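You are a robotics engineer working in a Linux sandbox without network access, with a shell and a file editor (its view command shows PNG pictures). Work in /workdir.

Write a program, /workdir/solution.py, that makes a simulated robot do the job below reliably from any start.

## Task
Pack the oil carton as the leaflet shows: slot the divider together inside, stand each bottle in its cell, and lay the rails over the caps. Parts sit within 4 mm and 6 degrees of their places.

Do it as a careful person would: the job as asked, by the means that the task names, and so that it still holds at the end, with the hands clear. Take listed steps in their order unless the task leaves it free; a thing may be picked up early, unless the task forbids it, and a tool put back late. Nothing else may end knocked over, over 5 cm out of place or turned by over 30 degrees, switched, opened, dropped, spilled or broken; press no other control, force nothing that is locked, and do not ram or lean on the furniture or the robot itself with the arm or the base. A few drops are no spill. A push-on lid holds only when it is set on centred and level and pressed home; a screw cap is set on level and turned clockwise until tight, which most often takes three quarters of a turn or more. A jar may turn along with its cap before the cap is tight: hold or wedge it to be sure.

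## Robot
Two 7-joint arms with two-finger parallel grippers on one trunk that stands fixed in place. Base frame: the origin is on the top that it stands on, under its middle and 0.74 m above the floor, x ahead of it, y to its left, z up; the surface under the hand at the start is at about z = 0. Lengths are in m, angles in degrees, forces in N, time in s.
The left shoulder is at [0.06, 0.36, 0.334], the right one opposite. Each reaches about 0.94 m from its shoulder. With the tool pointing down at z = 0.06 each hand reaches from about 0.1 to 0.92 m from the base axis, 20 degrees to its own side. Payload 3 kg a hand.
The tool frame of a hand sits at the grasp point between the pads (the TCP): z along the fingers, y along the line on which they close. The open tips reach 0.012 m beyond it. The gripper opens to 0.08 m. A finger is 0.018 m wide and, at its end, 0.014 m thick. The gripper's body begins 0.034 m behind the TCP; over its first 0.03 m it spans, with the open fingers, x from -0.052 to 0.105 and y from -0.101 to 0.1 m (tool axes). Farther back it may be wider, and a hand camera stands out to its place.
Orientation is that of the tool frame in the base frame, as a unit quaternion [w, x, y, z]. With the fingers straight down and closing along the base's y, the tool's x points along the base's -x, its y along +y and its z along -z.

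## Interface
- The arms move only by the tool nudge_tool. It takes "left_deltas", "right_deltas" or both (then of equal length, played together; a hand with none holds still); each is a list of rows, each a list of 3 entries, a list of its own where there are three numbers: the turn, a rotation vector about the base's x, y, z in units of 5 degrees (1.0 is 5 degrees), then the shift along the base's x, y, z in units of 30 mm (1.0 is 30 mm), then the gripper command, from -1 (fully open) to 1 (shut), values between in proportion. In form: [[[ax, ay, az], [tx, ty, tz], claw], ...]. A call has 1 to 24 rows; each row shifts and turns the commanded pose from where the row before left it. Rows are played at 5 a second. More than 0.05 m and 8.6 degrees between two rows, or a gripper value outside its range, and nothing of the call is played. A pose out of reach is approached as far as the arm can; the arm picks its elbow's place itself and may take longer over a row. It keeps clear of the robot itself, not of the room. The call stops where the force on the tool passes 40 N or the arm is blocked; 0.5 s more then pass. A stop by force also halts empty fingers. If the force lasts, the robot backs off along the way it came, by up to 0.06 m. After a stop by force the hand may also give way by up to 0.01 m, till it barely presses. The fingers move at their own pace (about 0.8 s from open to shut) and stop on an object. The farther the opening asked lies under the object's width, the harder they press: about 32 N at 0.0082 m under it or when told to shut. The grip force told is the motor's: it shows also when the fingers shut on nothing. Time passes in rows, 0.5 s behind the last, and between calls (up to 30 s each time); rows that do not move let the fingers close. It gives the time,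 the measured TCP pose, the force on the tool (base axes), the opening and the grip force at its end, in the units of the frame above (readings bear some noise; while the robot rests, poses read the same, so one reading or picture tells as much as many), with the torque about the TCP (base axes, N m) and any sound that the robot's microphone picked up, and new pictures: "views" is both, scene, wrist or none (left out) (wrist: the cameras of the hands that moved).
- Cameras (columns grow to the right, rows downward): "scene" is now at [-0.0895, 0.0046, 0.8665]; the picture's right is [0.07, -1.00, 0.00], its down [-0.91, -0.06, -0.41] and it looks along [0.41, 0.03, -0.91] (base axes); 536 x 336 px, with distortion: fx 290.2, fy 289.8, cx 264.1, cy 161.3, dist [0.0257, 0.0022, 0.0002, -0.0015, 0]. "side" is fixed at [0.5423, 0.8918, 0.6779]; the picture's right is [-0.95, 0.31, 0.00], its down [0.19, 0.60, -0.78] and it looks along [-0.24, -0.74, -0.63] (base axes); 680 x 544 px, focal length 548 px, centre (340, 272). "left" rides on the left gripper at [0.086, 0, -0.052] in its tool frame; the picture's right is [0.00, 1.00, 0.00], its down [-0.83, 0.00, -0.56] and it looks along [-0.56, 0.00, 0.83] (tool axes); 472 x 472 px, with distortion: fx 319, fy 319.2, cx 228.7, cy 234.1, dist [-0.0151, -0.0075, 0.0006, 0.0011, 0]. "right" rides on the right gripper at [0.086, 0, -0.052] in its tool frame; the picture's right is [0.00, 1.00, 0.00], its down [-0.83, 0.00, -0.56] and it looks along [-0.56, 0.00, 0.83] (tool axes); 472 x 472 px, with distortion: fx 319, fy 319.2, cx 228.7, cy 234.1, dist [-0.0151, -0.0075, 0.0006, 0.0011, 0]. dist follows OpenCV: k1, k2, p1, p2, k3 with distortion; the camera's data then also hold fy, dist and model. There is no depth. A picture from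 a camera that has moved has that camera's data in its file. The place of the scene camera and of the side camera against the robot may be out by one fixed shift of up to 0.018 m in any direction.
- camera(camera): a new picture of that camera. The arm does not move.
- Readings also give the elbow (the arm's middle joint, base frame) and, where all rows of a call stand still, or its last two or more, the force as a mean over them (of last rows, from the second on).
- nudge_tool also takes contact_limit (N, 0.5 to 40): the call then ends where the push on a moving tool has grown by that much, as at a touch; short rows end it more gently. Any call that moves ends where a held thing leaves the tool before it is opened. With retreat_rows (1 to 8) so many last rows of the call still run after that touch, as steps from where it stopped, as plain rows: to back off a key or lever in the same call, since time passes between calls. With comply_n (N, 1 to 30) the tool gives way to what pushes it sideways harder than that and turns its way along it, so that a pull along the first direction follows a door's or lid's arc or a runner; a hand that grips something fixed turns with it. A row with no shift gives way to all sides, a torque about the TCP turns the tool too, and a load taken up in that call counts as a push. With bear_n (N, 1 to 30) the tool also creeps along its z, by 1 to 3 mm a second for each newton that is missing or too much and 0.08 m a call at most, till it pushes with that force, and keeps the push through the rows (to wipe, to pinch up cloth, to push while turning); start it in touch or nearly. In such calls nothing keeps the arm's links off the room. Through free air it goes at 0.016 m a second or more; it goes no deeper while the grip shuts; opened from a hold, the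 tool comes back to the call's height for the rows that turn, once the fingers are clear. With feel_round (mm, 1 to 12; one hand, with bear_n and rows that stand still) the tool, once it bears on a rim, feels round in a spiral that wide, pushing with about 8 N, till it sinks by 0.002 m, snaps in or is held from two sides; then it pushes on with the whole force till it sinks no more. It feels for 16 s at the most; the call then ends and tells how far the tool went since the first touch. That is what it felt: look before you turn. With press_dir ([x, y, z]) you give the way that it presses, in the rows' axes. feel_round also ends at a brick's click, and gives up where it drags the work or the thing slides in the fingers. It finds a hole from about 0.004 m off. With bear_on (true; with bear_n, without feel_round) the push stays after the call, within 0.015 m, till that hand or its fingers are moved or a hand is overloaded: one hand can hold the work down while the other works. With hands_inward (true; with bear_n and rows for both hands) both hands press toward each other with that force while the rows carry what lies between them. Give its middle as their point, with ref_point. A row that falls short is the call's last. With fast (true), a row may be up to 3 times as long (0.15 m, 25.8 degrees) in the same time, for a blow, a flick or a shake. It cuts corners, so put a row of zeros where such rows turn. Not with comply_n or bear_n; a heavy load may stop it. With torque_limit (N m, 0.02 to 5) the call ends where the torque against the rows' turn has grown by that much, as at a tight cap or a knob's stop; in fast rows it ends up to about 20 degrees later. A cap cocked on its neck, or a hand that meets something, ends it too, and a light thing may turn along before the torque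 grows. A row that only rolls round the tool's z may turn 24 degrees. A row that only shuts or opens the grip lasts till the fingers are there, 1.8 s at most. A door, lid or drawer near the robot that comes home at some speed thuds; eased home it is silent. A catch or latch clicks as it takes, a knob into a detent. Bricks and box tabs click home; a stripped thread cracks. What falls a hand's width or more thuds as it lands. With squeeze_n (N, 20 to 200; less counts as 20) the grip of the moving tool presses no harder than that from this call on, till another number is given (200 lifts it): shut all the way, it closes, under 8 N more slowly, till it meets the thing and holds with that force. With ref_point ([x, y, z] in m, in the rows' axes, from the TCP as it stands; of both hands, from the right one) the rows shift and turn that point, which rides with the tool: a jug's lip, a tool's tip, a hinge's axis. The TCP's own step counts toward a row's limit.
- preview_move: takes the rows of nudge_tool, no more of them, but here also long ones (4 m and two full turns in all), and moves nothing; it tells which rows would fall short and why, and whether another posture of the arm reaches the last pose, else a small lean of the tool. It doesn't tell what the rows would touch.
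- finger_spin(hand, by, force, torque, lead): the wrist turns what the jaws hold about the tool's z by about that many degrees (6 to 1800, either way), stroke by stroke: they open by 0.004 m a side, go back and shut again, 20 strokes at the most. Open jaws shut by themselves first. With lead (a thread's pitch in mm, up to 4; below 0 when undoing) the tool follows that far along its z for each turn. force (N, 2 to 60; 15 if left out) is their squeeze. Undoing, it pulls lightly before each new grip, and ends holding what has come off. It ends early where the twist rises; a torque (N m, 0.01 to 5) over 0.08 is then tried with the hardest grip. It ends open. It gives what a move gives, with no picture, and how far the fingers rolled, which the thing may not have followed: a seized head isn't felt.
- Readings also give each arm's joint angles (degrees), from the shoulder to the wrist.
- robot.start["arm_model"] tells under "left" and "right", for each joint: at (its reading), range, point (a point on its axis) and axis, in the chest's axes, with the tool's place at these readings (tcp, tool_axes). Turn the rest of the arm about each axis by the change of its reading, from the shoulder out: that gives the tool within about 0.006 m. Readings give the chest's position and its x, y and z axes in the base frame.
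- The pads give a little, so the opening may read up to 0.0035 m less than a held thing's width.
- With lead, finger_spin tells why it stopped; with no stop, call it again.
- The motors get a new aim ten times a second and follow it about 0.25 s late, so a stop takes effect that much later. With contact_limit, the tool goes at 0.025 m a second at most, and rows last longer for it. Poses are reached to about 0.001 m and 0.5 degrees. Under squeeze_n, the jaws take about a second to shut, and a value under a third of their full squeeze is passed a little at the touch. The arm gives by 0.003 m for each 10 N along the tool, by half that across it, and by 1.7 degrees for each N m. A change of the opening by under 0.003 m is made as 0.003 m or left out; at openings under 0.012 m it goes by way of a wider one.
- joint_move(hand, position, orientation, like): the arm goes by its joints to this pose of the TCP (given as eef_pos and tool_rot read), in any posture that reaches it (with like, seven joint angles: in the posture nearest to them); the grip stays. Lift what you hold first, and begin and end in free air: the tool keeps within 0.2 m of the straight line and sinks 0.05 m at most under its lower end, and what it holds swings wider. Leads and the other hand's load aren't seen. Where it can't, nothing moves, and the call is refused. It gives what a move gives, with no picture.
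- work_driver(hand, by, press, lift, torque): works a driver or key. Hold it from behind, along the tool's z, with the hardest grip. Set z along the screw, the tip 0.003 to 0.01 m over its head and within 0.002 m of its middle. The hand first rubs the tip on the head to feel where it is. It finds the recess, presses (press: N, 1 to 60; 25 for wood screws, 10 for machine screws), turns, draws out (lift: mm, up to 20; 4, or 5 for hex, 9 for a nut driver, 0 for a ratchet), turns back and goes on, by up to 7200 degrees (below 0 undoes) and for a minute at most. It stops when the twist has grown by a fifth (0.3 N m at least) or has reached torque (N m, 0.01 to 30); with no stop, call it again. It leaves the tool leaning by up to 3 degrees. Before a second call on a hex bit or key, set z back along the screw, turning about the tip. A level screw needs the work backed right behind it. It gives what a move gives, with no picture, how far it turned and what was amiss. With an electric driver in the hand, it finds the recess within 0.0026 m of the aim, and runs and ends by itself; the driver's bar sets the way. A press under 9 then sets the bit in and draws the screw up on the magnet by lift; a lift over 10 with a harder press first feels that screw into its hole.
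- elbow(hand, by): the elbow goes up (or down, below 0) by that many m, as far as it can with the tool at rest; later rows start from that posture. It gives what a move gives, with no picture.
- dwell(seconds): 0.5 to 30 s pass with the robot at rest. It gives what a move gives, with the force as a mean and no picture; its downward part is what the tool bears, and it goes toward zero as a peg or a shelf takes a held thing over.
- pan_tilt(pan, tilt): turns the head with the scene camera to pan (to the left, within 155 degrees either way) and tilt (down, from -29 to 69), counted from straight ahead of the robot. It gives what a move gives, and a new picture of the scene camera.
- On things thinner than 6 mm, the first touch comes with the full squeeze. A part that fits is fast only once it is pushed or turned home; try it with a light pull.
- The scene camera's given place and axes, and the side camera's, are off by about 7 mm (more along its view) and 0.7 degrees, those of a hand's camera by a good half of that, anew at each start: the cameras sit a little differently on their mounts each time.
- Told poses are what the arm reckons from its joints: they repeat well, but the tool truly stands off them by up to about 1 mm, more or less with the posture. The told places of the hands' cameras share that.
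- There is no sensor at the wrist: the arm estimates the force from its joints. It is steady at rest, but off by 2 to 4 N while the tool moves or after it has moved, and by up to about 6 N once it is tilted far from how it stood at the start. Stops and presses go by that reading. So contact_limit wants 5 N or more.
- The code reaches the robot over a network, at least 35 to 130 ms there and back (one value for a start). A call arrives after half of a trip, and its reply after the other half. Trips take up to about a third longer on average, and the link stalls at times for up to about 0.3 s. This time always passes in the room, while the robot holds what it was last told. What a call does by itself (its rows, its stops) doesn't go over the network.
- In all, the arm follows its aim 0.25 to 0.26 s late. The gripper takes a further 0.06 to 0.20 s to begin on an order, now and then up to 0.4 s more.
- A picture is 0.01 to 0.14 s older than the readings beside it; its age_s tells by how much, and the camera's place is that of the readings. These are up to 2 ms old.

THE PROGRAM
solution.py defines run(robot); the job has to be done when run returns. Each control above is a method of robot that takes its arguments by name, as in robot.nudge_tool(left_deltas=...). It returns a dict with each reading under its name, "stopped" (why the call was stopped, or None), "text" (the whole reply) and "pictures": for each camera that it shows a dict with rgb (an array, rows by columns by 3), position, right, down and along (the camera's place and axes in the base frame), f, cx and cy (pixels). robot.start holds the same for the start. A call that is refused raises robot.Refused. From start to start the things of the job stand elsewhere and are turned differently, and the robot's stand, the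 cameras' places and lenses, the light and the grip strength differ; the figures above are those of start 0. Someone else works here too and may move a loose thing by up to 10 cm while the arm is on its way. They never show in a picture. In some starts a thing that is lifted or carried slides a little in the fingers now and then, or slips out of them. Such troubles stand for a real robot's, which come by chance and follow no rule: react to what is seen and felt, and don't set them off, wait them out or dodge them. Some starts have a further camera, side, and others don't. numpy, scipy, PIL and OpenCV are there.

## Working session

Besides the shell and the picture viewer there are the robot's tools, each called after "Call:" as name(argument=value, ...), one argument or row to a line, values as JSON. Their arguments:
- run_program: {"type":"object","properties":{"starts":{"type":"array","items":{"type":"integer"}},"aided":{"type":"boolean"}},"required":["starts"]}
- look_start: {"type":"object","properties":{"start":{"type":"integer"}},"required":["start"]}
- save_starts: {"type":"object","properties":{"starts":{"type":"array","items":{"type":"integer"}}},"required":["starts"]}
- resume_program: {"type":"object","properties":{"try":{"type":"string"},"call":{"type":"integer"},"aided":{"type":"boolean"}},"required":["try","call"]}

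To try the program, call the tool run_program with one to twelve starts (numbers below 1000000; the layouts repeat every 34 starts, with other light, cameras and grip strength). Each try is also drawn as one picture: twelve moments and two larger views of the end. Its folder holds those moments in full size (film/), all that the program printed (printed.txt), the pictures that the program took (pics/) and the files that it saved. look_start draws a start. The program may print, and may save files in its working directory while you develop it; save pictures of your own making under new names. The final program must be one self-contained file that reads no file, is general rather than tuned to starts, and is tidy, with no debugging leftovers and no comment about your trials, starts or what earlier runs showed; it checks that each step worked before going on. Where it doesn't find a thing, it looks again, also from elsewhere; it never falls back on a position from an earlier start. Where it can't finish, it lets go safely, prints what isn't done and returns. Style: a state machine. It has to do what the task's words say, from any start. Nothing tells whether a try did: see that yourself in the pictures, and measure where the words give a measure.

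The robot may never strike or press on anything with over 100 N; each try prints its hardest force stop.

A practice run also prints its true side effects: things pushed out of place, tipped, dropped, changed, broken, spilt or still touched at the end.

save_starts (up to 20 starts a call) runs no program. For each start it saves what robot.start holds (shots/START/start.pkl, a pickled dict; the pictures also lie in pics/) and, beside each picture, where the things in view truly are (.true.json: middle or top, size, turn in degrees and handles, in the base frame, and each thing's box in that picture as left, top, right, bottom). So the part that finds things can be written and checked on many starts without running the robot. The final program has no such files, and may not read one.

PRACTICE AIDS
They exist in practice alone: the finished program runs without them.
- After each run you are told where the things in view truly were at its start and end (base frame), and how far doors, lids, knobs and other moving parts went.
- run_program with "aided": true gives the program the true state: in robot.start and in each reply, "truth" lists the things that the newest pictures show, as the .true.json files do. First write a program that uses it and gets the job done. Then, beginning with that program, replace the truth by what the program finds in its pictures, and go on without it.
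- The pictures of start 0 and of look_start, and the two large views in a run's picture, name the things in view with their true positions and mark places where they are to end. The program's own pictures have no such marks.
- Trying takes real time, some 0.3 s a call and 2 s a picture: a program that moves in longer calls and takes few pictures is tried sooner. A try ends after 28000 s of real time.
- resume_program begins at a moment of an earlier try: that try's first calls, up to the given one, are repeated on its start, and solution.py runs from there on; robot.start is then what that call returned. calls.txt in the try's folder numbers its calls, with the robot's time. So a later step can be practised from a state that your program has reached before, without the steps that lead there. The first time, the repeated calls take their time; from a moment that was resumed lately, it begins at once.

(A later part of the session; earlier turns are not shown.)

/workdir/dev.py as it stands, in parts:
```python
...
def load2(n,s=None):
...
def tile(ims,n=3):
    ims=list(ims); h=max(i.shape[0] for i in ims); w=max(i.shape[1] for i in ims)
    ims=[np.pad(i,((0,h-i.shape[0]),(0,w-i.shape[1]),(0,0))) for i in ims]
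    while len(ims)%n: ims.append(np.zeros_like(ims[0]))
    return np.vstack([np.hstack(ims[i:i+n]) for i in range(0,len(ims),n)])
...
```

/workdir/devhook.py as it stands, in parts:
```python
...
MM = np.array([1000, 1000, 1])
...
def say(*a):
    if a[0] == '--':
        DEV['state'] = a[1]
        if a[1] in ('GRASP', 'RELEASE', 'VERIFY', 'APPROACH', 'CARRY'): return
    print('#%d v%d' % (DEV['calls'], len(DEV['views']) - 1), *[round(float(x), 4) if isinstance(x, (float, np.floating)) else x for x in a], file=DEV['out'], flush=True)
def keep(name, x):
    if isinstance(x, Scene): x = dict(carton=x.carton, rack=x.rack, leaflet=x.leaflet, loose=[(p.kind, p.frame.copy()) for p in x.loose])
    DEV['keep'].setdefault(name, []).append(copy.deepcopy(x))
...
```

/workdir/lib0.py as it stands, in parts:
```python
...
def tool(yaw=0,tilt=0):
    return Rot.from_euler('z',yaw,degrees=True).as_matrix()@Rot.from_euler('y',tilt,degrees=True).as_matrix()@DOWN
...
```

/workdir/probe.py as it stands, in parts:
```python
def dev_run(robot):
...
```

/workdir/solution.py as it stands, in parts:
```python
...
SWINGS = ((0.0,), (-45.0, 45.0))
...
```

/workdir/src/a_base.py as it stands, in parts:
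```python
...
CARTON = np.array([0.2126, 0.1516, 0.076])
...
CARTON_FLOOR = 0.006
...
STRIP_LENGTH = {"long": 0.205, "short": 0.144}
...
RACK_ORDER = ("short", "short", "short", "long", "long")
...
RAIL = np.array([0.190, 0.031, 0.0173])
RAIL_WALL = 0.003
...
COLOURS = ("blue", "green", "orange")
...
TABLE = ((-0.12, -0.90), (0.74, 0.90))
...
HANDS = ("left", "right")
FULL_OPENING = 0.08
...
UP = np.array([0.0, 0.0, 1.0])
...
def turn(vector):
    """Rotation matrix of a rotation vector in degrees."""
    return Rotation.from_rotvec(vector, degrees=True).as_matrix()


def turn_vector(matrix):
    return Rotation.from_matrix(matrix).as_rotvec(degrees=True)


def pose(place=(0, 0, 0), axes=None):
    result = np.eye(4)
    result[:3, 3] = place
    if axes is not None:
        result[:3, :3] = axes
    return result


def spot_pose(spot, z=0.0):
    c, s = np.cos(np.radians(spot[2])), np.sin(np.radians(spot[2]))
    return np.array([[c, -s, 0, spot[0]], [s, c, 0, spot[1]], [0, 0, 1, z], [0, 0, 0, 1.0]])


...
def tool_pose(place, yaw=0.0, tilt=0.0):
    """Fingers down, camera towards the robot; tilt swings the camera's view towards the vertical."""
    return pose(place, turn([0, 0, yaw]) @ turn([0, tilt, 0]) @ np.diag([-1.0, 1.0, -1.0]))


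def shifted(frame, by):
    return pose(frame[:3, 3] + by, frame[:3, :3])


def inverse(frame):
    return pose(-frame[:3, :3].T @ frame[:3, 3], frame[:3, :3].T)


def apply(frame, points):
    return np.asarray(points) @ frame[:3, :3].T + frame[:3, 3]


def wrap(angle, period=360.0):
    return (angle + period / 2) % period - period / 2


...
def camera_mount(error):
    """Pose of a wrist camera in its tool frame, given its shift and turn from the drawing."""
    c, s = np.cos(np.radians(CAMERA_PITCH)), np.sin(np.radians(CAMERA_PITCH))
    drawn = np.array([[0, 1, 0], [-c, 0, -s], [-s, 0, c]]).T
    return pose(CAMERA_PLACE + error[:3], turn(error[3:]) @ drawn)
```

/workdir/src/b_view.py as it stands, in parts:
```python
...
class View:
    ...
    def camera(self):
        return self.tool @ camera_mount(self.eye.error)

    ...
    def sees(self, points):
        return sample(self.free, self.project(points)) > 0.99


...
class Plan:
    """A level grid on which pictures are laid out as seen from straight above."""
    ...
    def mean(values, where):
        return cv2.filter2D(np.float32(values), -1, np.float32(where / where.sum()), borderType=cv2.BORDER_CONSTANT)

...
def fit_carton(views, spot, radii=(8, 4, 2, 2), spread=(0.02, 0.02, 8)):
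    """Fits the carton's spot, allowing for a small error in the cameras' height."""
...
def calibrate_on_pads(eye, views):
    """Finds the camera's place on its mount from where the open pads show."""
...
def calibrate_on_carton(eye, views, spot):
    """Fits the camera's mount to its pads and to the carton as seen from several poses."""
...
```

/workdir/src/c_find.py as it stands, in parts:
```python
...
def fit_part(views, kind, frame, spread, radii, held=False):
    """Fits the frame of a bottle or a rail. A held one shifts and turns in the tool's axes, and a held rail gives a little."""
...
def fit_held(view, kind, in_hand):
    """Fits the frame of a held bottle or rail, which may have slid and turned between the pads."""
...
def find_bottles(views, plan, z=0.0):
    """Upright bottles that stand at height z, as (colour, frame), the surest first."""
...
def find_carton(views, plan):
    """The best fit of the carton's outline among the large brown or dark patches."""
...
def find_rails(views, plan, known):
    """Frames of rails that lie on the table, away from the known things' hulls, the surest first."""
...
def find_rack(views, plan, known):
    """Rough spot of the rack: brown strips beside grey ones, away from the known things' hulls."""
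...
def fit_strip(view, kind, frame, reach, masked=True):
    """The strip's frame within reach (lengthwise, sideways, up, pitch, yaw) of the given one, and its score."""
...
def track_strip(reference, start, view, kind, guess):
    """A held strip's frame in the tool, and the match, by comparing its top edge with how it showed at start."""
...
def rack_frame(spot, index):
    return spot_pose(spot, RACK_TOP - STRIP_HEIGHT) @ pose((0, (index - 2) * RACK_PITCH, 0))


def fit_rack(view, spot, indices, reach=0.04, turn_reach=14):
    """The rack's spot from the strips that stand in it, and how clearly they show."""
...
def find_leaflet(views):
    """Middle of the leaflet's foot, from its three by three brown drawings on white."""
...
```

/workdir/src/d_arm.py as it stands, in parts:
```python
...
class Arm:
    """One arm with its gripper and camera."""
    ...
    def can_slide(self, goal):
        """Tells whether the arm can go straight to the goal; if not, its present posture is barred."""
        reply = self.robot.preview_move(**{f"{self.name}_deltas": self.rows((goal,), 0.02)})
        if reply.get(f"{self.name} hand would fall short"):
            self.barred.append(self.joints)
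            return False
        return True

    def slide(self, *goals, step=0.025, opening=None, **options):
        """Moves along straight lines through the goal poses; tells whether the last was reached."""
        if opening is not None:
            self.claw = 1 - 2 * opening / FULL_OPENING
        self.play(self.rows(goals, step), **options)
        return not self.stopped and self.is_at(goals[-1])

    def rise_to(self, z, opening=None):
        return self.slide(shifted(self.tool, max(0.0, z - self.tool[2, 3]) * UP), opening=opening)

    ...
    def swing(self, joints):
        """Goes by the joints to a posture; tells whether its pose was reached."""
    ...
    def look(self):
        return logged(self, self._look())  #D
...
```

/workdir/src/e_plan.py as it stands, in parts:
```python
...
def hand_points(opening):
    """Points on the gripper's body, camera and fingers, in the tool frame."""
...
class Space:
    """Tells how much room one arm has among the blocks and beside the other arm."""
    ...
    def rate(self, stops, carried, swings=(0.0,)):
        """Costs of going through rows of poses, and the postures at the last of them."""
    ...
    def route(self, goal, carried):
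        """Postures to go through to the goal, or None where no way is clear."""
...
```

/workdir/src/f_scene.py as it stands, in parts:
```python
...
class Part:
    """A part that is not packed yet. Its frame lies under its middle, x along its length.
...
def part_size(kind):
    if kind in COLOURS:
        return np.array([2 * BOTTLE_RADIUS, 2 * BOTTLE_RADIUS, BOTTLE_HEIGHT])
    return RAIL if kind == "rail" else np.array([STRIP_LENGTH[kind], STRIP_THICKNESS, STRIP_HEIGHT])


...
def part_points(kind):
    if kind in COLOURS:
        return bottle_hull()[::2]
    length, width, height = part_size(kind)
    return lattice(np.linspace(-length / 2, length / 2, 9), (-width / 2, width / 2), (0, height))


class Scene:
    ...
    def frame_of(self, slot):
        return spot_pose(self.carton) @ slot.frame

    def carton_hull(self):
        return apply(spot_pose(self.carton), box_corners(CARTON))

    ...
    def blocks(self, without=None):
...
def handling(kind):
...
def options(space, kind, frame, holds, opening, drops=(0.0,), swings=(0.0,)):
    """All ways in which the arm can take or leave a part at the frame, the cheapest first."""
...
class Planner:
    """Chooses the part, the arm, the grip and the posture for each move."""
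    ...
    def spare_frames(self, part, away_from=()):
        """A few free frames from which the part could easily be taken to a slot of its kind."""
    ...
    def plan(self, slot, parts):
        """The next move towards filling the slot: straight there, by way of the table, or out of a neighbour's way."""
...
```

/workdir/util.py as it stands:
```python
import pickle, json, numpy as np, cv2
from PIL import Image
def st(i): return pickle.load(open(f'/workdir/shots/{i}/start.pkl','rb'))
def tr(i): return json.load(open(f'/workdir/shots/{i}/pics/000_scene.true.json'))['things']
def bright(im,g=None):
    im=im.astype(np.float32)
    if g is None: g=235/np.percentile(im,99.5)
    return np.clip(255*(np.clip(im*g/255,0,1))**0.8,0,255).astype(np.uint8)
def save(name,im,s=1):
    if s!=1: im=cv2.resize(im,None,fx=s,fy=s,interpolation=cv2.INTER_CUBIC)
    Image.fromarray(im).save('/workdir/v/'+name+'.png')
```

```bash
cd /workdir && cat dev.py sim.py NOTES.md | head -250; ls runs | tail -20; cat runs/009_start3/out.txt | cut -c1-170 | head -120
```

```text
import glob, sys, pickle, numpy as np, cv2
from util import st,tr,bright,save
np.set_printoptions(precision=2,suppress=True,linewidth=200)
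exec(compile(''.join(open(f).read() for f in sorted(glob.glob('/workdir/src/*.py'))),'built','exec'))
open('/workdir/built','w').write(''.join(open(f).read() for f in sorted(glob.glob('/workdir/src/*.py'))))
S=(35,37,38,40,43,45,46,58,62,63,66,67)
def qR(q): return Rotation.from_quat([q[1],q[2],q[3],q[0]]).as_matrix()
try: EY=pickle.load(open('/workdir/eyes.pkl','rb'))
except Exception: EY={}
def load(run,cal=True):
    L=pickle.load(open(run+'/log.pkl','rb')); eyes={h:Eye() for h in HANDS}; V={h:{} for h in HANDS}
    for h in HANDS:
        if cal and (run,h) in EY: eyes[h].error,eyes[h].white=EY[run,h]
    for n,h,r,l in L:
        V[h][n]=View(r['pictures'][h],eyes[h],pose(l[h+'_eef_pos'],qR(l[h+'_tool_rot'])),l[h+'_opening'])
        if n=='s1': eyes[h].white=np.median(r['pictures'][h]['rgb'][60:300].reshape(-1,3),0)
    return V,eyes
def truth(s,name): return [np.r_[t['centre'][:2],t.get('yaw',0)] for t in tr(s%34) if name in t['name']]
def draw(view,pts,im=None,k=2,col=(255,0,0)):
    if im is None: im=cv2.resize(bright(view.raw),None,fx=k,fy=k,interpolation=cv2.INTER_CUBIC)
    for p in view.project(np.array(pts)): cv2.circle(im,tuple(np.int32(np.round((p+.5)*k-.5))),1,col,-1)
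    return im
MM=np.array([1000,1000,1])
from PIL import Image
def run_of(n,s=None):
    return sorted(glob.glob('/workdir/runs/%03d_start%s'%(n,'*' if s is None else s)))[0]
def load2(n,s=None):
    run=run_of(n,s); D=pickle.load(open(run+'/dev.pkl','rb')); eyes={h:Eye(*D['eyes'][h]) for h in HANDS}
    files=sorted((f for f in glob.glob(run+'/pics/*.png') if '/000_' not in f and f.endswith(('left.png','right.png'))),key=lambda f:int(f.split('/')[-1].split('_')[0]))
    files=files[len(files)-len(D['views']):]
    class Lazy:
        def __len__(_): return len(D['views'])
        def __getitem__(_,i):
            m=D['views'][i]; pic=dict(m['pic']); pic['rgb']=np.array(Image.open(files[i]).convert('RGB'))
            v=View(pic,eyes[m['hand']],m['tool'],m['opening']); v.m=m; return v
    return Lazy(),D
def tile(ims,n=3):
    ims=list(ims); h=max(i.shape[0] for i in ims); w=max(i.shape[1] for i in ims)
    ims=[np.pad(i,((0,h-i.shape[0]),(0,w-i.shape[1]),(0,0))) for i in ims]
    while len(ims)%n: ims.append(np.zeros_like(ims[0]))
    return np.vstack([np.hstack(ims[i:i+n]) for i in range(0,len(ims),n)])
def tlist(m,name=''):
    t=m['truth']; t=t['things'] if isinstance(t,dict) else t
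    return [x for x in t or [] if name in x['name']]
def rim(spot,n=40,inset=0,z=None):
    c=np.array([(1,1),(-1,1),(-1,-1),(1,-1)])*(CARTON[:2]/2-inset); z=CARTON[2] if z is None else z
    return apply(spot_pose(spot),segments([((*a,z),(*b,z)) for a,b in zip(c,np.roll(c,-1,0))],0.012)[0])
# offline planning over the 34 layouts, from the true places (no rails)
from dev import *
import time
def say(*a): pass
for s in map(int,sys.argv[1:]):
    class R: start=st(s)
    arms=[Arm(R,h) for h in HANDS]; sc=Scene(); sc.leaflet=np.array([0.51,0.0]); T=tr(s)
    for t in T:
        if 'leaflet' in t['name']: print(t)
    sc.carton=truth(s,'carton')[0]
    lg=np.mean(truth(s,'long'),0)[:2]; sh=np.mean(truth(s,'short'),0)[:2]; d=unit(lg-sh)
    sc.rack=np.r_[sh+d*0.035,np.degrees(np.arctan2(d[1],d[0]))-90]
    sc.leaflet=np.array([0.53,sc.carton[1]*0+0.05])
    sc.loose=[Part(RACK_ORDER[i],rack_frame(sc.rack,i),i) for i in range(5)]+[Part(c,pose((*p[:2],0))) for c in COLOURS for p in truth(s,c)]
    sc.loose=[p for p in sc.loose if not (p.frame[0,3]>0.47 and abs(p.frame[1,3]-0.05)<0.27)]
    pl=Planner(arms,sc); out=[]; t0=time.time()
    for a in arms: a.joints=a.parked
    for slot in sc.slots:
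        while not slot.filled:
            parts=[p for p in sc.loose if p.kind==slot.kind]
            if not parts: slot.filled=slot.kind!='rail'; break
            m=pl.plan(slot,parts)
            if m is None: out.append('NONE:%s%s'%(slot.kind,[p.frame[:2,3] for p in parts])); sc.loose.remove(parts[0]); slot.filled=True; break
            out.append('%s%s%.0f%s'%(m.part.kind[0],m.arm.name[0].upper(),m.cost,'' if m.slot else '>h%d(%.2f %.2f)'%(m.pick.hold,*m.part.frame[:2,3])))
            m.arm.joints=m.pick.joints; pl.other(m.arm).joints=pl.other(m.arm).parked
            if m.slot: slot.filled=True; sc.loose.remove(m.part)
            else: m.part.frame=m.goal; m.part.set_aside=True
    print(s,'%.0fs'%(time.time()-t0),' '.join(out),flush=True)
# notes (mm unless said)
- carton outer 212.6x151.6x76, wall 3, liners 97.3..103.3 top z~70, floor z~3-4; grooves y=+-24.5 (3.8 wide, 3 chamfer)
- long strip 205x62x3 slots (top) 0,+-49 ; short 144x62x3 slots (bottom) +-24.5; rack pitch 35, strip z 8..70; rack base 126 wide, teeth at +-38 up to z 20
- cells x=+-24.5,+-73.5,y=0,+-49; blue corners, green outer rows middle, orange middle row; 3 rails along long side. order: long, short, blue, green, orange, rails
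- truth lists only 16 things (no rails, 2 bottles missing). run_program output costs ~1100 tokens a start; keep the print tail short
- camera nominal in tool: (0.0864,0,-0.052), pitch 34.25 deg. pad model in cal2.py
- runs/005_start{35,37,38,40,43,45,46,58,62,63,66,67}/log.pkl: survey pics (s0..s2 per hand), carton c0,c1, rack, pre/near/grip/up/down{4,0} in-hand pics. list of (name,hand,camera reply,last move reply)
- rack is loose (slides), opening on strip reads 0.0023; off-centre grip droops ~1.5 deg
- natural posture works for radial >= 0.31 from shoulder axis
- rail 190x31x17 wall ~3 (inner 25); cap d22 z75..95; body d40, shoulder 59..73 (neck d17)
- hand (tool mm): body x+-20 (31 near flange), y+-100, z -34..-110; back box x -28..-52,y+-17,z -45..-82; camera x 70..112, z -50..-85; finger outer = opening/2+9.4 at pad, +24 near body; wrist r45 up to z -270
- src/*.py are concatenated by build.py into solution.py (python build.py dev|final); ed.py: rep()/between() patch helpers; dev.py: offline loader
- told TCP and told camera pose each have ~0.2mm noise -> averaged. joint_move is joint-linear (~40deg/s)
005_start43
005_start45
005_start46
005_start58
005_start62
005_start63
005_start66
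005_start67
006_start2
007_start0
008_start0
009_start0
009_start10
009_start12
009_start3
009_start4
009_start5
009_start7
009_start9
010_start10
#0 v-1 -- WAKE
#2 v-1 -- SURVEY
#16 v5 -- CALIBRATE
#17 v5 route 2 [-38.2 -39.2 -11.8 141.2  -7.5  77.4 -25.6] [ 32.58  21.07  11.33 105.01  19.14  80.37  36.46]
#20 v6 calib right 2 [ 0.9  -0.21 -7.76] [ 0.04  0.12 -0.13] [369.72  65.62   1.63] 0.83
#20 v6 route 2 [ 32.3  21.1  11.6 104.9  19.   80.4  36.6] [-39.28 -39.06 -10.91 141.15  -7.02  77.49 -26.24]
#26 v8 calib left 4 [ 1.55 -4.69 -1.84] [-0.1   0.2  -0.58] [369.81  65.75   1.55] 0.93
#26 v8 -- LOCATE
#28 v9 rack [369.11 254.84   4.6 ] 0.8975
#28 v9 survey [369.81  65.75   1.55] [369.11 254.84   4.6 ] [0.53 0.05] bbbbgggglloooorrrsss
#28 v9 -- CHOOSE
#28 v9 plan long left 3.2 hold 0 [366.3  289.73] [  9. -17.   2. 161.   6.  51.  11.]
#30 v10 relocate [0.29 0.13] 0.88
#32 v11 relocate [-0.01 -0.13] 0.79
#34 v11 at grasp [-0.1  -0.07 -0.44]
#35 v11 grip 0.0027 None
#38 v12 -- INSERT
#39 v13 track 0.97 [ 0.04  0.   -0.02] 0.0
#39 v13 carton [-0.12 -0.28  0.04] [0.1  0.1  0.07] 0.99 0.84
#40 v13 at lean [-0.31  0.32  0.23]
#41 v13 at entry [ 0.28  0.13 -0.51] None
#42 v14 track 0.97 [ 0.02  0.   -0.02] -0.05
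#43 v14 at seat [ 0.51 -0.06  0.58] None
#44 v15 track 0.97 [0. 0. 0.] 0.0
#48 v16 carton [-0.88  0.13 -0.15] [0.09 0.1  0.07] 0.89 0.92
#48 v16 verify [ 0.02 -0.7  -0.13] -0.15 0.89
#48 v16 verify [ 0.02 -2.19 -0.13] 0.15 0.89
#48 v16 -- CHOOSE
#48 v16 plan long left 1.9 hold 0 [363.49 324.62] [  5. -18.   1. 162.   4.  51.   7.]
#50 v17 relocate [0.28 0.17] 0.88
#52 v18 relocate [-0.13 -0.04] 0.81
#54 v18 at grasp [-0.22  0.13  0.15]
#55 v18 grip 0.0027 None
#58 v19 -- INSERT
#59 v20 track 0.99 [ 0.04  0.   -0.02] -0.05
#59 v20 carton [ 0.18  0.18 -0.04] [0.09 0.09 0.06] 0.95 0.84
#60 v20 at lean [0.01 0.03 0.69]
#61 v20 at entry [ 0.65  0.04 -0.34] None
#62 v21 track 0.99 [0. 0. 0.] 0.0
#63 v21 at seat [-0.21 -0.08  0.57] None
#64 v22 track 0.98 [0. 0. 0.] 0.0
#68 v23 carton [-0.17  0.1   0.24] [0.09 0.09 0.07] 0.95 0.9
#68 v23 verify [ 0.62 -0.39 -0.06] -0.25 0.89
#68 v23 verify [ 0.68 -1.92 -0.12] 0.3 0.89
#68 v23 -- CHOOSE
#68 v23 plan short left 2.3 hold 0 [369.11 254.84] [ 14. -15.   3. 159.   8.  50.  15.]
#70 v24 relocate [ 0.   -0.22] 0.95
#72 v25 relocate [0.25 0.13] 0.96
#74 v25 at grasp [ 0.01 -0.18 -0.1 ]
#75 v25 grip 0.0023 None
#78 v26 -- INSERT
#79 v27 track 0.99 [-0.04  0.    0.02] 0.09
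#79 v27 carton [-0.01 -0.08  0.02] [0.12 0.1  0.07] 0.97 0.9
#80 v27 at lean [ 0.76 -0.15  0.9 ]
#81 v27 at entry [-0.29  0.49 -0.19] None
#82 v28 track 0.98 [ 0.04  0.   -0.05] -0.05
#83 v28 NOTE nudge_tool {'stopped': "stopped in row 4 (left hand): the force on the tool changed by as much as was asked; the commanded pose now lies on the row's line, a
#83 v28 at seat [  6.27   0.18 -24.42] stopped in row 4 (left hand): the force on the tool changed by as much as was asked; the commanded pose now lies on the row's line,
#84 v29 track 0.97 [-0.19  0.    0.23] 0.28
#88 v30 carton [ 0.11  0.41 -0.04] [0.11 0.1  0.08] 1.0 0.95
#88 v30 verify [-0.37  1.71  0.19] -0.1 0.94
#88 v30 verify [-0.37  0.22  0.19] 0.1 0.94
#88 v30 -- CHOOSE
#88 v30 plan short left 2.6 hold 0 [371.92 219.96] [ 18. -13.   4. 156.  10.  50.  19.]
#90 v31 relocate [-0.06 -0.26] 0.95
#92 v32 relocate [ 0.2  -0.17] 0.97
#94 v32 at grasp [-0.11  0.06 -0.03]
#95 v32 grip 0.0023 None
#98 v33 -- INSERT
#99 v34 track 0.99 [-0.11  0.    0.12] 0.16
#99 v34 carton [ 0.04 -0.02 -0.04] [0.12 0.1  0.09] 0.98 0.66
#100 v34 at lean [-0.22  0.54 -0.34]
#101 v34 at entry [ 0.59 -0.36  0.44] None
#102 v35 track 0.98 [ 0.13  0.   -0.16] -0.16
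#103 v35 at seat [ 0.22  0.02 -0.18] None
#104 v36 track 0.97 [ 0.02  0.   -0.02] -0.07
#108 v37 carton [-0.26  0.6  -0.13] [0.11 0.1  0.09] 0.99 0.71
#108 v37 verify [0.09 1.84 0.38] -0.15 0.95
#108 v37 verify [0.09 0.35 0.38] 0.15 0.95
#108 v37 -- CHOOSE
#108 v37 plan short left 2.6 hold 0 [374.72 185.07] [ 21. -10.   5. 154.  11.  50.  23.]
#110 v38 relocate [-0.06 -0.26] 0.95
#112 v39 relocate [ 0.1  -0.04] 0.96
#114 v39 at grasp [-0.12  0.13  0.38]
#115 v39 grip 0.0023 None
#118 v40 -- INSERT
#119 v41 track 0.98 [-0.06  0.    0.07] 0.05
#119 v41 carton [ 0.17  0.26 -0.11] [0.12 0.1  0.08] 0.98 0.65
#120 v41 at lean [0.85 0.09 0.34]
#121 v41 at entry [-0.53 -0.37 -0.53] None
#122 v42 track 0.99 [ 0.13  0.   -0.14] -0.19
#123 v42 at seat [ 0.3   0.14 -0.21] None
#124 v43 track 0.98 [-0.11  0.    0.12] 0.19
#128 v44 carton [-0.01  0.22  0.16] [0.12 0.1  0.08] 1.0 0.69
#128 v44 verify [ 0.09  1.84 -0.13] 0.05 0.96
#128 v44 verify [ 0.2   0.35 -0.06] 0.05 0.96
#128 v44 -- CHOOSE
#128 v44 plan blue left 2.9 hold 0 [372.25 -68.54] [ 42.   7.  12. 130.  -2.  43. -34.]
#130 v45 relocate [0.06 0.33] 1.0
#132 v46 relocate [ 0.08 -0.21] 1.0
#134 v46 at grasp [ 0.08 -0.56  0.2 ]
#135 v46 grip 0.0217 None
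#138 v47 -- INSERT
#139 v48 carton [ 0.7  -0.03 -0.03] [0.42 0.12 0.13] 0.79 0.49
#140 v48 at lean [-0.22 -0.29 -0.72]
#142 v48 at seat [-0.03 -0.41  0.28] None
#147 v50 carton [-0.24 -0.23  0.06] [0.41 0.11 0.12] 0.85 0.6
#147 v50 verify [0.27 0.13] 1.0
#147 v50 -- CHOOSE
#147 v50 plan blue left 3.2 hold 1 [255.29 -87.82] [ 51.   5.  15. 131.  -0.  54.   7.]
#149 v51 relocate [-0.76  1.07] 0.92
#151 v52 relocate [ 0.07 -0.17] 1.0
#153 v52 at grasp [0.29 0.16 0.25]
#154 v52 grip 0.0217 None
#157 v53 -- INSERT
#158 v54 carton [-0.02  0.19 -0.05] [0.32 0.43 0.27] 0.74 0.72
#159 v54 at lean [-0.26 -0.19 -0.6 ]
#161 v54 at seat [ 0.02 -0.25 -0.15] None
#166 v56 carton [-0.14 -0.05  0.04] [0.36 0.18 0.17] 0.88 0.91
#166 v56 verify [-1.44  0.12] 1.0
```

View /workdir/start0/pics/000_scene.png

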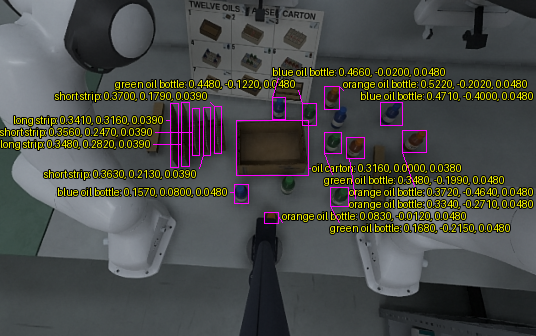

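```bash
cd /workdir && cat > t.py <<'E'
from dev import *
V,D=load2(9,3)
ims=[]
for i in range(6):
    ims.append(bright(V[i].raw))
save('a',tile(ims,3))
E
cat util.py; python t.py; ls v | head
```

```text
import pickle, json, numpy as np, cv2
from PIL import Image
def st(i): return pickle.load(open(f'/workdir/shots/{i}/start.pkl','rb'))
def tr(i): return json.load(open(f'/workdir/shots/{i}/pics/000_scene.true.json'))['things']
def bright(im,g=None):
    im=im.astype(np.float32)
    if g is None: g=235/np.percentile(im,99.5)
    return np.clip(255*(np.clip(im*g/255,0,1))**0.8,0,255).astype(np.uint8)
def save(name,im,s=1):
    if s!=1: im=cv2.resize(im,None,fx=s,fy=s,interpolation=cv2.INTER_CUBIC)
    Image.fromarray(im).save('/workdir/v/'+name+'.png')
a.png
b.png
c.png
m0.png
m1.png
m2.png
```

View /workdir/v/a.png

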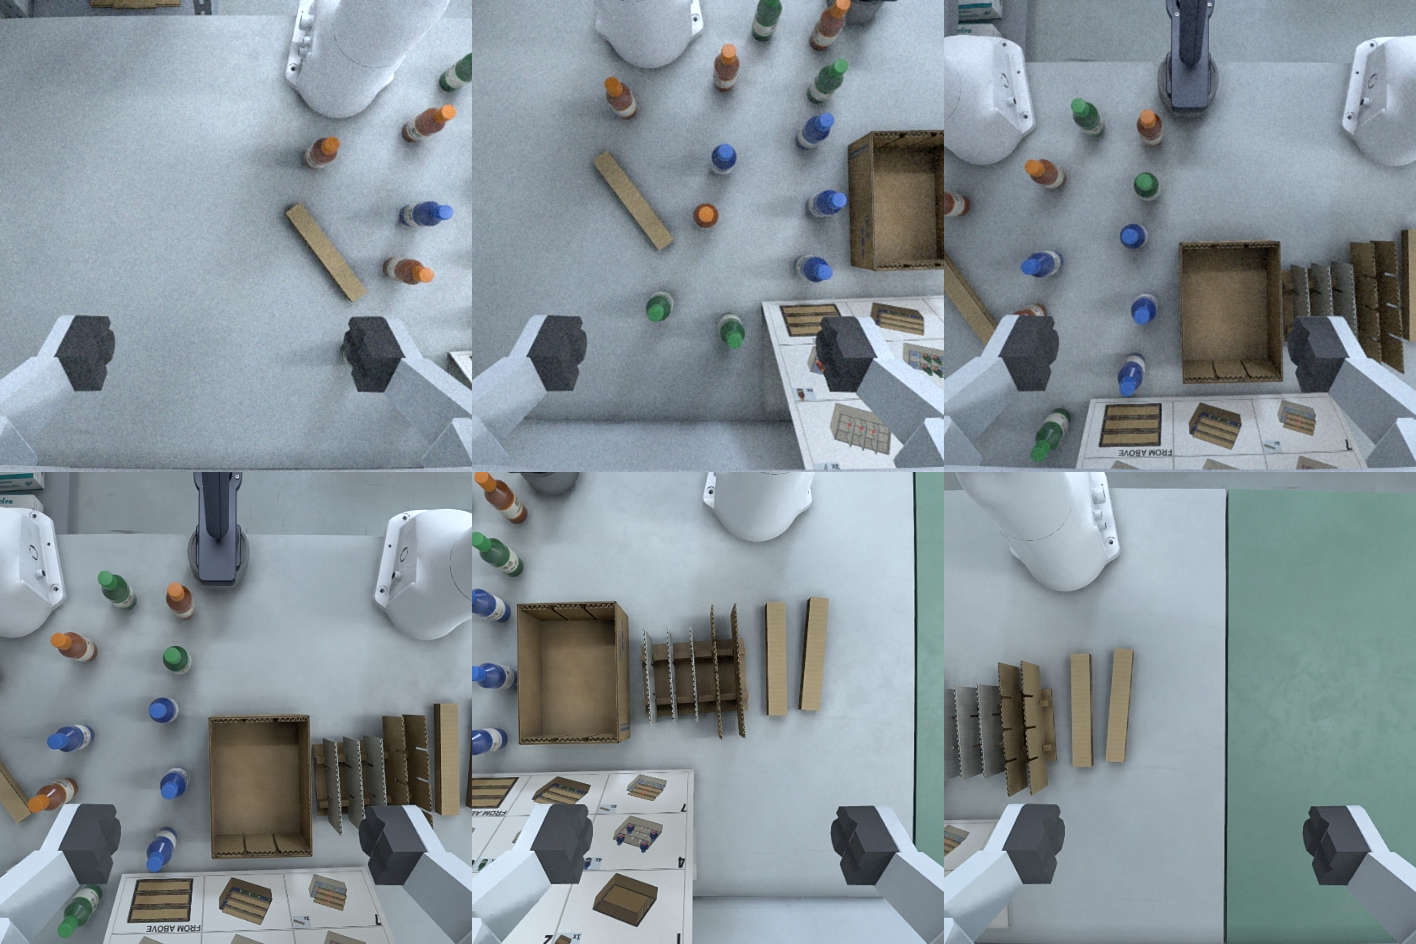

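```bash
cd /workdir && cat ed.py && cat > src/g_crew.py <<'E'


# ---------------------------------------------------------------- moving about

class Crew:
    """Moves the arms about the scene, one at a time, and takes pictures with them."""

    def __init__(self, arms, scene):
        self.arms, self.scene = arms, scene

    def other(self, arm):
        return self.arms[arm is self.arms[0]]

    def space(self, arm):
        return Space(arm, self.other(arm).chain, self.other(arm).joints, self.scene.blocks())

    @staticmethod
    def carried(arm):
        points = hand_points(arm.opening)
        return points if arm.load is None else np.vstack([points, arm.load.points()])

    def travel(self, arm, joints):
        """Moves an arm to a posture by a clear way; tells whether it got there."""
        if np.abs(joints - arm.joints).max() < 1:
            return True
        way = self.space(arm).route(joints, self.carried(arm))
        if way is None or len(way) > 1: say('route', arm.name, None if way is None else len(way), arm.joints, joints)  #D
        return way is not None and all(arm.swing(posture) and not arm.lost_load() for posture in way)

    def park(self, arm):
        if np.abs(arm.joints - arm.parked).max() > 15 and not self.travel(arm, arm.parked):
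            arm.rise_to(0.36)
            self.travel(arm, arm.parked)

    def go(self, arm, joints):
        self.park(self.other(arm))
        return self.travel(arm, joints)

    def look_at(self, arm, target, distance, yaws=range(-180, 180, 15), tilts=(34, 25, 15, 5)):
        """A picture of the target from the handiest of the given directions, or None."""
        self.park(self.other(arm))
        mount = camera_mount(arm.eye.error)
        ways = list(itertools.product(yaws, tilts))
        goals = np.array([tool_pose(target, yaw, tilt) @ pose(-mount[:3, 3] - distance * mount[:3, 2]) for yaw, tilt in ways])
        costs, joints = self.space(arm).rate((goals,), (self.carried(arm),))
        costs += travel(arm.joints, joints) + [0.08 * (34 - tilt) for _, tilt in ways]
        for i in np.argsort(costs)[:4]:
            if np.isfinite(costs[i]) and self.travel(arm, joints[i]):
                return arm.look().without(arm.load_hulls())
        return None

    def look_with_either(self, target, distance, **directions):
        for arm in sorted(self.arms, key=lambda arm: -arm.side * target[1]):
            view = self.look_at(arm, target, distance, **directions)
            if view is not None:
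                return view
        return None


# ---------------------------------------------------------------- measuring parts close by

@dataclass
class Load:
    """A held part, its frame in the tool, and the picture and the frame from when it was gripped."""
    part: Part
    in_hand: np.ndarray
    reference: View
    gripped: np.ndarray

    def points(self):
        return apply(self.in_hand, part_points(self.part.kind))

    def fits(self, opening):
        low, high = handling(self.part.kind).width
        return low < opening < high

    def measure(self, view):
        """Finds how the part now sits between the pads; tells whether the view showed that."""
        kind = self.part.kind
        if kind in STRIP_LENGTH:
            found, score = track_strip(self.reference, self.gripped, view, kind, self.in_hand)
        else:
            fit = fit_held(view, kind, self.in_hand)
            found, score = inverse(view.tool) @ fit.x, fit.support
        change = inverse(self.gripped) @ found  #D
        say('held', round(score, 2), change[:3, 3] * 1000, turn_vector(change[:3, :3]), round(view.opening * 1000, 1))  #D
        if score > 0.55:
            slid = np.linalg.norm(found[:3, 3] - self.gripped[:3, 3]) > 0.0015
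            self.in_hand = found if slid or kind not in COLOURS else self.gripped
        return score > 0.55


def sight(view, part, close=True):
    """The part's frame as the view shows it near where it is expected, or None."""
    if part.kind not in STRIP_LENGTH:
        spread = STANDING if part.kind in COLOURS else LYING if part.slot is None else PERCHED
        fits = [fit_part([view], part.kind, part.frame, spread, radii) for radii in ((4, 2, 2), (14, 8, 4, 2, 2))]
        frame, score = max(((fit.x, fit.support) for fit in fits), key=lambda found: found[1])
    elif part.slot is None:
        frame, score = fit_strip(view, part.kind, part.frame, (0.003 if close else 0.011, 0.005, 0, 0, 1.5))
    else:
        frame, score = fit_strip(view, part.kind, part.frame, (0.002, 0.002, 0.004, 2, 0))
        if score < 0.7:
            frame, score = fit_strip(view, part.kind, shifted(part.frame, 0.02 * UP), (0.006, 0.003, 0.04, 16, 0))
    change = inverse(part.frame) @ frame  #D
    say('sight', part.kind, round(score, 2), change[:3, 3] * 1000, turn_vector(change[:3, :3]))  #D
    return frame if score > 0.55 else None


def is_seated(kind, frame, seat):
    """Tells whether a part at the frame sits well within the allowance of its seat."""
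    error = inverse(seat) @ frame
    if kind in COLOURS:
        return np.linalg.norm(error[:2, 3]) < 0.003
    length, _, height = part_size(kind)
    ends = np.array([(-length / 2, 0, height), (length / 2, 0, height)])
    return (np.abs(apply(error, ends) - ends) < 0.003 + (kind != "rail") * np.array([0, 0.001, 0])).all()


# ---------------------------------------------------------------- ways into the carton

def strip_entry(kind):
    """Frames of a strip over its seat: one corner dips into its groove first, then the other."""
    half, rim = STRIP_LENGTH[kind] / 2, CARTON[2] - CARTON_FLOOR

    def leaning(outward, height, rise):
        return pose((-half - outward, 0, rim + height), turn([0, -np.degrees(rise / half / 2), 0])) @ pose((half, 0, 0))

    dipped, touching, level = leaning(-0.0017, -0.003, 0.007), leaning(0.001, -0.003, 0.007), leaning(0.001, -0.003, 0)
    return [leaning(-0.0017, 0.006, 0.007), dipped, dipped, touching, touching, level, level,
            leaning(0.0003, -0.005, 0), leaning(0.0002, -0.014, 0)]


def rail_entry(side):
    """Frames of a rail over its seat: one wall dips beside the caps and lines them up, then the other follows."""
    wall, caps = side * (RAIL[1] / 2 - RAIL_WALL), RAIL[2] - RAIL_WALL

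    def leaning(outward, height, roll):
        return pose((0, wall + side * outward, caps + height), turn([-side * roll, 0, 0])) @ pose((0, -wall, 0))

    dipped, touching, level = leaning(0.003, -0.003, 12), leaning(-0.001, -0.003, 12), leaning(-0.001, -0.003, 0)
    return [leaning(0.003, 0.006, 12), dipped, dipped, touching, touching, level, level, leaning(0, -0.007, 0)]


def entry(kind, attempt):
    """Frames, relative to the seat, through which a part goes in. The first is still clear of everything."""
    if kind in COLOURS:
        return [pose((0, 0, 0.1))]
    return rail_entry(1 if attempt % 2 else -1) if kind == "rail" else strip_entry(kind)
E
cat > src/h_job.py <<'E'


# ---------------------------------------------------------------- the job

class State(Enum):
    WAKE = auto()
    SURVEY = auto()
    CALIBRATE = auto()
    LOCATE = auto()
    CHOOSE = auto()
    APPROACH = auto()
    GRASP = auto()
    CARRY = auto()
    INSERT = auto()
    PUT_BACK = auto()
    SET_DOWN = auto()
    VERIFY = auto()
    INSPECT = auto()
    LOST = auto()
    FINISH = auto()
    STOP = auto()


SURVEY_POINTS = ((0.33, 0.55), (0.42, 0.27), (0.25, 0.02))
SURVEY_YAWS = (0, 0, 30, -30, 60, -60, 15, -15)
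MOST_TRIES = 12
MOST_ATTEMPTS = 6
TOUCH = 10


class Job:
    def __init__(self, robot):
        self.arms = [Arm(robot, name) for name in HANDS]
        self.scene = Scene()
        self.crew = Crew(self.arms, self.scene)
        self.planner = Planner(self.arms, self.scene)
        self.move = None
        self.overview = []
        self.calibrated = self.inspected = False
        self.surveys = 0

    def run(self):
        state = State.WAKE
        while state is not State.STOP:
            if any(arm.lost_load() for arm in self.arms):
                state = State.LOST
            say('--', state.name)  #D
            state = getattr(self, state.name.lower())()

    # -------- states that find things

    def wake(self):
        for arm in self.arms:
            x, y, z = arm.tool[:3, 3]
            arm.slide(pose((min(x, max(x - 0.06, 0.5)), y, max(z, 0.4)), arm.tool[:3, :3]), step=0.04, opening=FULL_OPENING)
        return State.SURVEY

    def survey(self):
        """Takes pictures of the whole table, from other sides each time that it has not led to a packed part."""
        if self.surveys == len(SURVEY_YAWS):
            return State.FINISH
        yaws = SURVEY_YAWS[self.surveys] + np.array((0, -15, 15, -30, 30) if self.surveys else (0,))
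        self.surveys += 1
        self.overview = []
        for arm in self.arms[::-1]:
            views = [self.crew.look_at(arm, (x, arm.side * y, 0), 0.55, yaws) for x, y in SURVEY_POINTS[::-arm.side]]
            views = [view for view in views if view is not None]
            if views and not self.calibrated:
                middle = min(views, key=lambda view: abs(view.camera[1, 3]))
                arm.eye.white = np.median(middle.raw[100:320].reshape(-1, 3), axis=0)
                calibrate_on_pads(arm.eye, views)
            self.overview += views
        if not self.overview:
            return State.SURVEY
        scene, carton = self.scene, find_carton(self.overview, Plan(*TABLE, 0.005))
        if not self.calibrated:
            scene.leaflet = find_leaflet(self.overview)
        say('find_carton', None if carton is None else (carton.x * MM, round(carton.support, 2)))  #D
        if carton is None or carton.support < 0.45:
            return State.SURVEY
        if scene.carton is not None:
            carton.x[2] = scene.carton[2] + wrap(carton.x[2] - scene.carton[2], 180)
        scene.carton = carton.x
        return State.LOCATE if self.calibrated else State.CALIBRATE

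    def calibrate(self):
        scene = self.scene
        for arm in self.arms[::-1]:
            views = [self.crew.look_at(arm, (*scene.carton[:2], 0.03), 0.3, -arm.side * np.arange(first, first + 61, 20))
                     for first in (110, -20)]
            views = [view for view in views if view is not None]
            views += [view for view in self.overview if view.eye is arm.eye and view.sees(scene.carton_hull()).all()]
            fit = calibrate_on_carton(arm.eye, views, scene.carton) if views else None
            if fit: say('calib', arm.name, len(views), fit.x[:3] * 1000, fit.x[3:6], fit.x[6:9] * MM, round(fit.support, 2))  #D
            if fit is None or fit.support < 0.6:
                return State.SURVEY
            scene.carton = fit.x[6:9]
        self.calibrated = True
        return State.LOCATE

    def locate(self):
        """Finds the loose parts in the survey's pictures."""
        scene, views = self.scene, self.overview
        known = [scene.carton_hull()] + scene.packed_hulls()
        parts = [Part(colour, frame) for colour, frame in find_bottles(views, Plan(*TABLE, 0.002)) if not scene.in_carton(frame)]
        parts += [Part("rail", frame) for frame in find_rails(views, Plan(*TABLE, 0.003), known)]
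        for part, old in itertools.product(parts, scene.loose):
            if part.kind == old.kind and np.linalg.norm(part.frame[:3, 3] - old.frame[:3, 3]) < 0.02:
                part.failures, part.set_aside = old.failures, old.set_aside
        scene.loose = parts + [part for part in scene.loose if part.slot is not None]
        if scene.racked and not self.locate_rack(known + [part_hull(part.kind, part.frame) for part in parts]):
            return State.SURVEY
        scene.loose += [Part(RACK_ORDER[i], rack_frame(scene.rack, i), i) for i in scene.racked]
        say('survey', scene.carton * MM, scene.rack * MM, scene.leaflet, ''.join(sorted(p.kind[0] for p in scene.loose)))  #D
        keep('scene', scene)  #D
        return State.CARRY if any(arm.load for arm in self.arms) else State.CHOOSE

    def locate_rack(self, known):
        scene = self.scene
        untouched = len(scene.racked) == len(RACK_ORDER)
        spot = find_rack(self.overview, Plan(*TABLE, 0.005), known) if untouched else scene.rack
        for distance, reach, turn_reach in ((0.27, 0.04, 14), (0.36, 0.12, 35)) if spot is not None else ():
            view = self.crew.look_with_either((*spot[:2], 0.05), distance)
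            if view is not None:
                found, score = fit_rack(view.without(known), spot, scene.racked, reach, turn_reach)
                say('rack', found * MM, score)  #D
                if score > 0.5:
                    scene.rack = found
                    return True
        return False

    def measure_carton(self, arm, view):
        """Measures the carton's spot again; tells whether it is still about where it was."""
        scene = self.scene
        view = view.without(scene.packed_hulls() + arm.load_hulls())
        near, far = fit_carton([view], scene.carton, (3, 2, 2), (0.0007, 0.0007, 0.4)), fit_carton([view], scene.carton)
        fit = far if far.support > near.support + 0.04 else near
        say('carton', 'far' if fit is far else '', (fit.x - scene.carton) * MM, fit.sigma * MM, round(fit.support, 2), round(fit.seen, 2))  #D
        if fit.support > 0.6:
            scene.carton = fit.x
        return fit.support > 0.6

    # -------- states that fetch one part

    def choose(self):
        scene = self.scene
        slot = next((slot for slot in scene.slots if not slot.filled), None)
        if not self.inspected and (slot is None or slot.kind == "rail" and not scene.packed(("rail",))):
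            return State.INSPECT
        if slot is None or slot.tries == MOST_TRIES:
            return State.FINISH
        parts = ([part for part in scene.loose if part.slot is slot]
                 or [part for part in scene.loose if part.kind == slot.kind and part.slot is None])
        self.move = self.planner.plan(slot, parts) if parts else None
        if self.move is None:
            say('NO PLAN', slot.kind, len(parts))  #D
            return State.SURVEY
        m = self.move; say('plan', m.part.kind, m.arm.name, round(m.cost, 1), 'hold', m.pick.hold, m.part.frame[:2, 3] * 1000, m.pick.joints.round(), 'slot' if m.slot else m.goal[:2, 3])  #D
        slot.tries += 1
        return State.APPROACH

    def approach(self):
        """Goes over the part and down to it, measuring it on the way."""
        arm, part, pick = self.move.arm, self.move.part, self.move.pick
        how = handling(part.kind)
        grip = inverse(part.frame) @ pick.frame @ how.holds[pick.hold][0]
        part.failures += 1
        if not (self.crew.go(arm, pick.joints) and arm.can_slide(part.frame @ grip)):
            return State.CHOOSE
        hover = arm.tool[2, 3]
        for close in (False, True):
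            arrived = not close or arm.slide(shifted(part.frame @ grip, 0.035 * UP), opening=max(how.opening, 0.04))
            frame = sight(arm.look(), part, close) if arrived else None
            if frame is None:
                arm.rise_to(hover, FULL_OPENING)
                self.scene.forget(part)
                return State.SURVEY
            pick.frame, part.frame = frame @ inverse(part.frame) @ pick.frame, frame
        return State.GRASP

    def grasp(self):
        arm, part, pick = self.move.arm, self.move.part, self.move.pick
        how = handling(part.kind)
        hold = how.holds[pick.hold][0]
        goal = pick.frame @ hold
        hover = goal[2, 3] + how.hover - pick.frame[2, 3]
        arm.slide(shifted(goal, 0.025 * UP), opening=how.opening)
        if arm.slide(goal, step=0.008, contact_limit=TOUCH):
            arm.grip(0.0, squeeze_n=how.squeeze)
        say('grip', (inverse(goal) @ arm.tool)[:3, 3] * 1000, arm.opening)  #D
        if not how.width[0] < arm.opening < how.width[1]:
            arm.grip(how.opening)
            arm.rise_to(hover)
            arm.grip(FULL_OPENING)
            return State.SURVEY
        view = arm.look()
        x, _, z = (inverse(view.tool) @ pick.frame)[:3, 3]
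        in_hand = pose((x, 0, z), hold[:3, :3].T)
        arm.load = Load(part, in_hand, view, in_hand)
        self.scene.take(part)
        arm.rise_to(hover)
        return State.CARRY

    def carry(self):
        """Takes the held part over its goal, by choice with the camera over the carton."""
        move, arm, kind = self.move, self.move.arm, self.move.part.kind
        how = handling(kind)
        if move.slot is not None:
            move.goal = self.scene.frame_of(move.slot)
        hold = inverse(arm.load.in_hand)
        inward = (*self.scene.carton[:2], 0) - move.goal[:3, 3] if move.slot is not None else np.zeros(3)
        for swings in SWINGS:
            places = options(self.planner.space(arm), kind, move.goal, [hold], how.release, how.drops, swings)
            places.sort(key=lambda place: place.cost + travel(arm.joints, place.joints) - 12 * inward @ place.frame[:3, 0])
            for place in places[:12:1 + len(places) // 8]:
                if self.crew.go(arm, place.joints) and arm.can_slide(shifted(place.frame, place.drop * UP) @ hold):
                    move.place = place
                    return State.SET_DOWN if move.slot is None else State.INSERT
                if arm.lost_load():
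                    return State.LOST
        return State.PUT_BACK

    # -------- states that leave one part

    def insert(self):
        move, arm, load, kind = self.move, self.move.arm, self.move.arm.load, self.move.part.kind
        move.attempts += 1
        if move.attempts > MOST_ATTEMPTS:
            return State.PUT_BACK
        view, planned = arm.look(), arm.tool @ load.in_hand
        load.measure(view)
        if not self.measure_carton(arm, view):
            return State.SURVEY
        if np.abs(arm.tool @ load.in_hand - planned).max() > 0.06:
            return State.CARRY
        seat = self.scene.frame_of(move.slot) @ inverse(move.goal) @ move.place.frame
        hold, hover = inverse(load.in_hand), arm.tool[2, 3]
        above, *steps = [seat @ frame @ hold for frame in entry(kind, move.attempts)]
        if (arm.slide(above) and (not steps or arm.slide(*steps, step=0.004, contact_limit=TOUCH))
                and not arm.lost_load()):
            self.lower(arm, shifted(seat, move.place.drop * UP))
        if arm.lost_load():
            return State.LOST
        load.measure(arm.look())
        error = inverse(seat) @ arm.tool @ load.in_hand
        say('at seat', error[:3, 3] * 1000, turn_vector(error[:3, :3]))  #D
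        if apply(error, part_points(kind))[:, 2].max() > part_size(kind)[2] + handling(kind).engaged:
            arm.rise_to(hover)
            return State.INSERT
        move.part.frame, move.part.slot = seat, move.slot
        self.release(arm, hover)
        return State.VERIFY

    @staticmethod
    def lower(arm, frame):
        """Lowers the held part to the frame; after a touch it tries once more, a little more firmly."""
        for limit in (TOUCH, 1.5 * TOUCH):
            if arm.slide(frame @ inverse(arm.load.in_hand), step=0.01, contact_limit=limit) or arm.lost_load():
                break
            if (arm.tool @ arm.load.in_hand)[2, 3] - frame[2, 3] > handling(arm.load.part.kind).engaged:
                break

    @staticmethod
    def release(arm, hover):
        how, arm.load = handling(arm.load.part.kind), None
        arm.grip(how.release)
        arm.slide(shifted(arm.tool, 0.035 * UP))
        arm.rise_to(hover, FULL_OPENING)

    def put_back(self):
        """Gives up this grip: the part goes back to where it came from, or to a free place."""
        move, part = self.move, self.move.part
        frames = [] if move.slot is None or part.slot is not None else [part.frame]
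        if part.kind not in STRIP_LENGTH:
            frames += self.planner.spare_frames(part)
        frames = [frame for frame in frames if not any(np.allclose(frame, goal) for goal in move.tried)]
        if not frames:
            return State.FINISH
        move.slot, move.goal = None, frames[0]
        move.tried.append(frames[0])
        return State.CARRY

    def set_down(self):
        move, arm, part = self.move, self.move.arm, self.move.part
        hover = arm.tool[2, 3]
        arm.load.measure(arm.look())
        arm.slide(shifted(move.place.frame, 0.1 * UP) @ inverse(arm.load.in_hand))
        self.lower(arm, shifted(move.place.frame, move.place.drop * UP))
        if arm.lost_load():
            return State.LOST
        if (arm.tool @ arm.load.in_hand)[2, 3] - move.goal[2, 3] > 0.012:
            arm.rise_to(hover)
            return State.PUT_BACK
        self.release(arm, hover)
        part.frame, part.slot, part.failures, part.set_aside = move.place.frame, None, 0, True
        self.scene.leave(part)
        return State.CHOOSE

    # -------- states that check the work

    def check(self, view, part):
        """Marks the part's slot as filled if the view shows it seated; a badly seated part counts as loose."""
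        seat = part.frame
        part.frame = sight(view, part)
        part.slot.filled = part.frame is not None and is_seated(part.kind, part.frame, seat)
        if part.frame is not None and not part.slot.filled:
            say('BADLY SEATED')  #D
            self.scene.loose.append(part)
        return part.slot.filled

    def verify(self):
        arm, part = self.move.arm, self.move.part
        view, in_carton = arm.look(), inverse(spot_pose(self.scene.carton)) @ part.frame
        self.measure_carton(arm, view)
        part.frame = spot_pose(self.scene.carton) @ in_carton
        if self.check(view, part):
            self.surveys, self.inspected = 0, False
        return State.CHOOSE if part.frame is not None else State.SURVEY

    def inspect(self):
        """Checks the top layer as a whole: the bottles before the rails go on, and the rails at the end."""
        scene = self.scene
        view = self.crew.look_with_either((*scene.carton[:2], 0.1), 0.27, yaws=scene.carton[2] + np.array([-90, 90, 0, 180]))
        if view is None or not self.measure_carton(self.move.arm, view):
            return State.SURVEY
        for slot in scene.packed(("rail",)) or scene.packed(COLOURS):
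            part = Part(slot.kind, scene.frame_of(slot), slot=slot)
            if view.sees(part_hull(part.kind, part.frame)).mean() > 0.6:
                self.check(view, part)
        self.inspected = True
        return State.CHOOSE

    def lost(self):
        """The part has left the fingers: the hand goes up, and the part is looked for."""
        arm = self.move.arm
        say('LOST', arm.load.part.kind, arm.tool[:3, 3] * 1000, arm.opening)  #D
        arm.look()  #D
        arm.load = None
        arm.rise_to(0.22)
        arm.grip(FULL_OPENING)
        arm.look()  #D
        return State.SURVEY

    def finish(self):
        for arm in self.arms:
            if arm.load is not None:
                height = apply(arm.tool, arm.load.points())[:, 2].min()
                arm.slide(shifted(arm.tool, -height * UP), step=0.01, contact_limit=TOUCH)
                self.release(arm, 0.25)
        for arm in sorted(self.arms, key=lambda arm: arm.tool[2, 3]):
            self.crew.park(arm)
        missing = [slot.kind for slot in self.scene.slots if not slot.filled]
        print("Not packed: " + ", ".join(missing) if missing else "The carton is packed.")
        return State.STOP


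def run(robot):
    return dev_run(robot)  #D
    Job(robot).run()
E
```

```text
def rep(f,a,b,n=1):
    f='/workdir/src/'+f; s=open(f).read()
    assert s.count(a)>=1 and (n==0 or s.count(a)==n),(f,s.count(a),a[:60])
    open(f,'w').write(s.replace(a,b))
def between(f,a,b,new):
    f='/workdir/src/'+f; s=open(f).read(); i=s.index(a); j=s.index(b,i+1) if b else len(s)
    open(f,'w').write(s[:i]+new+s[j:])
```

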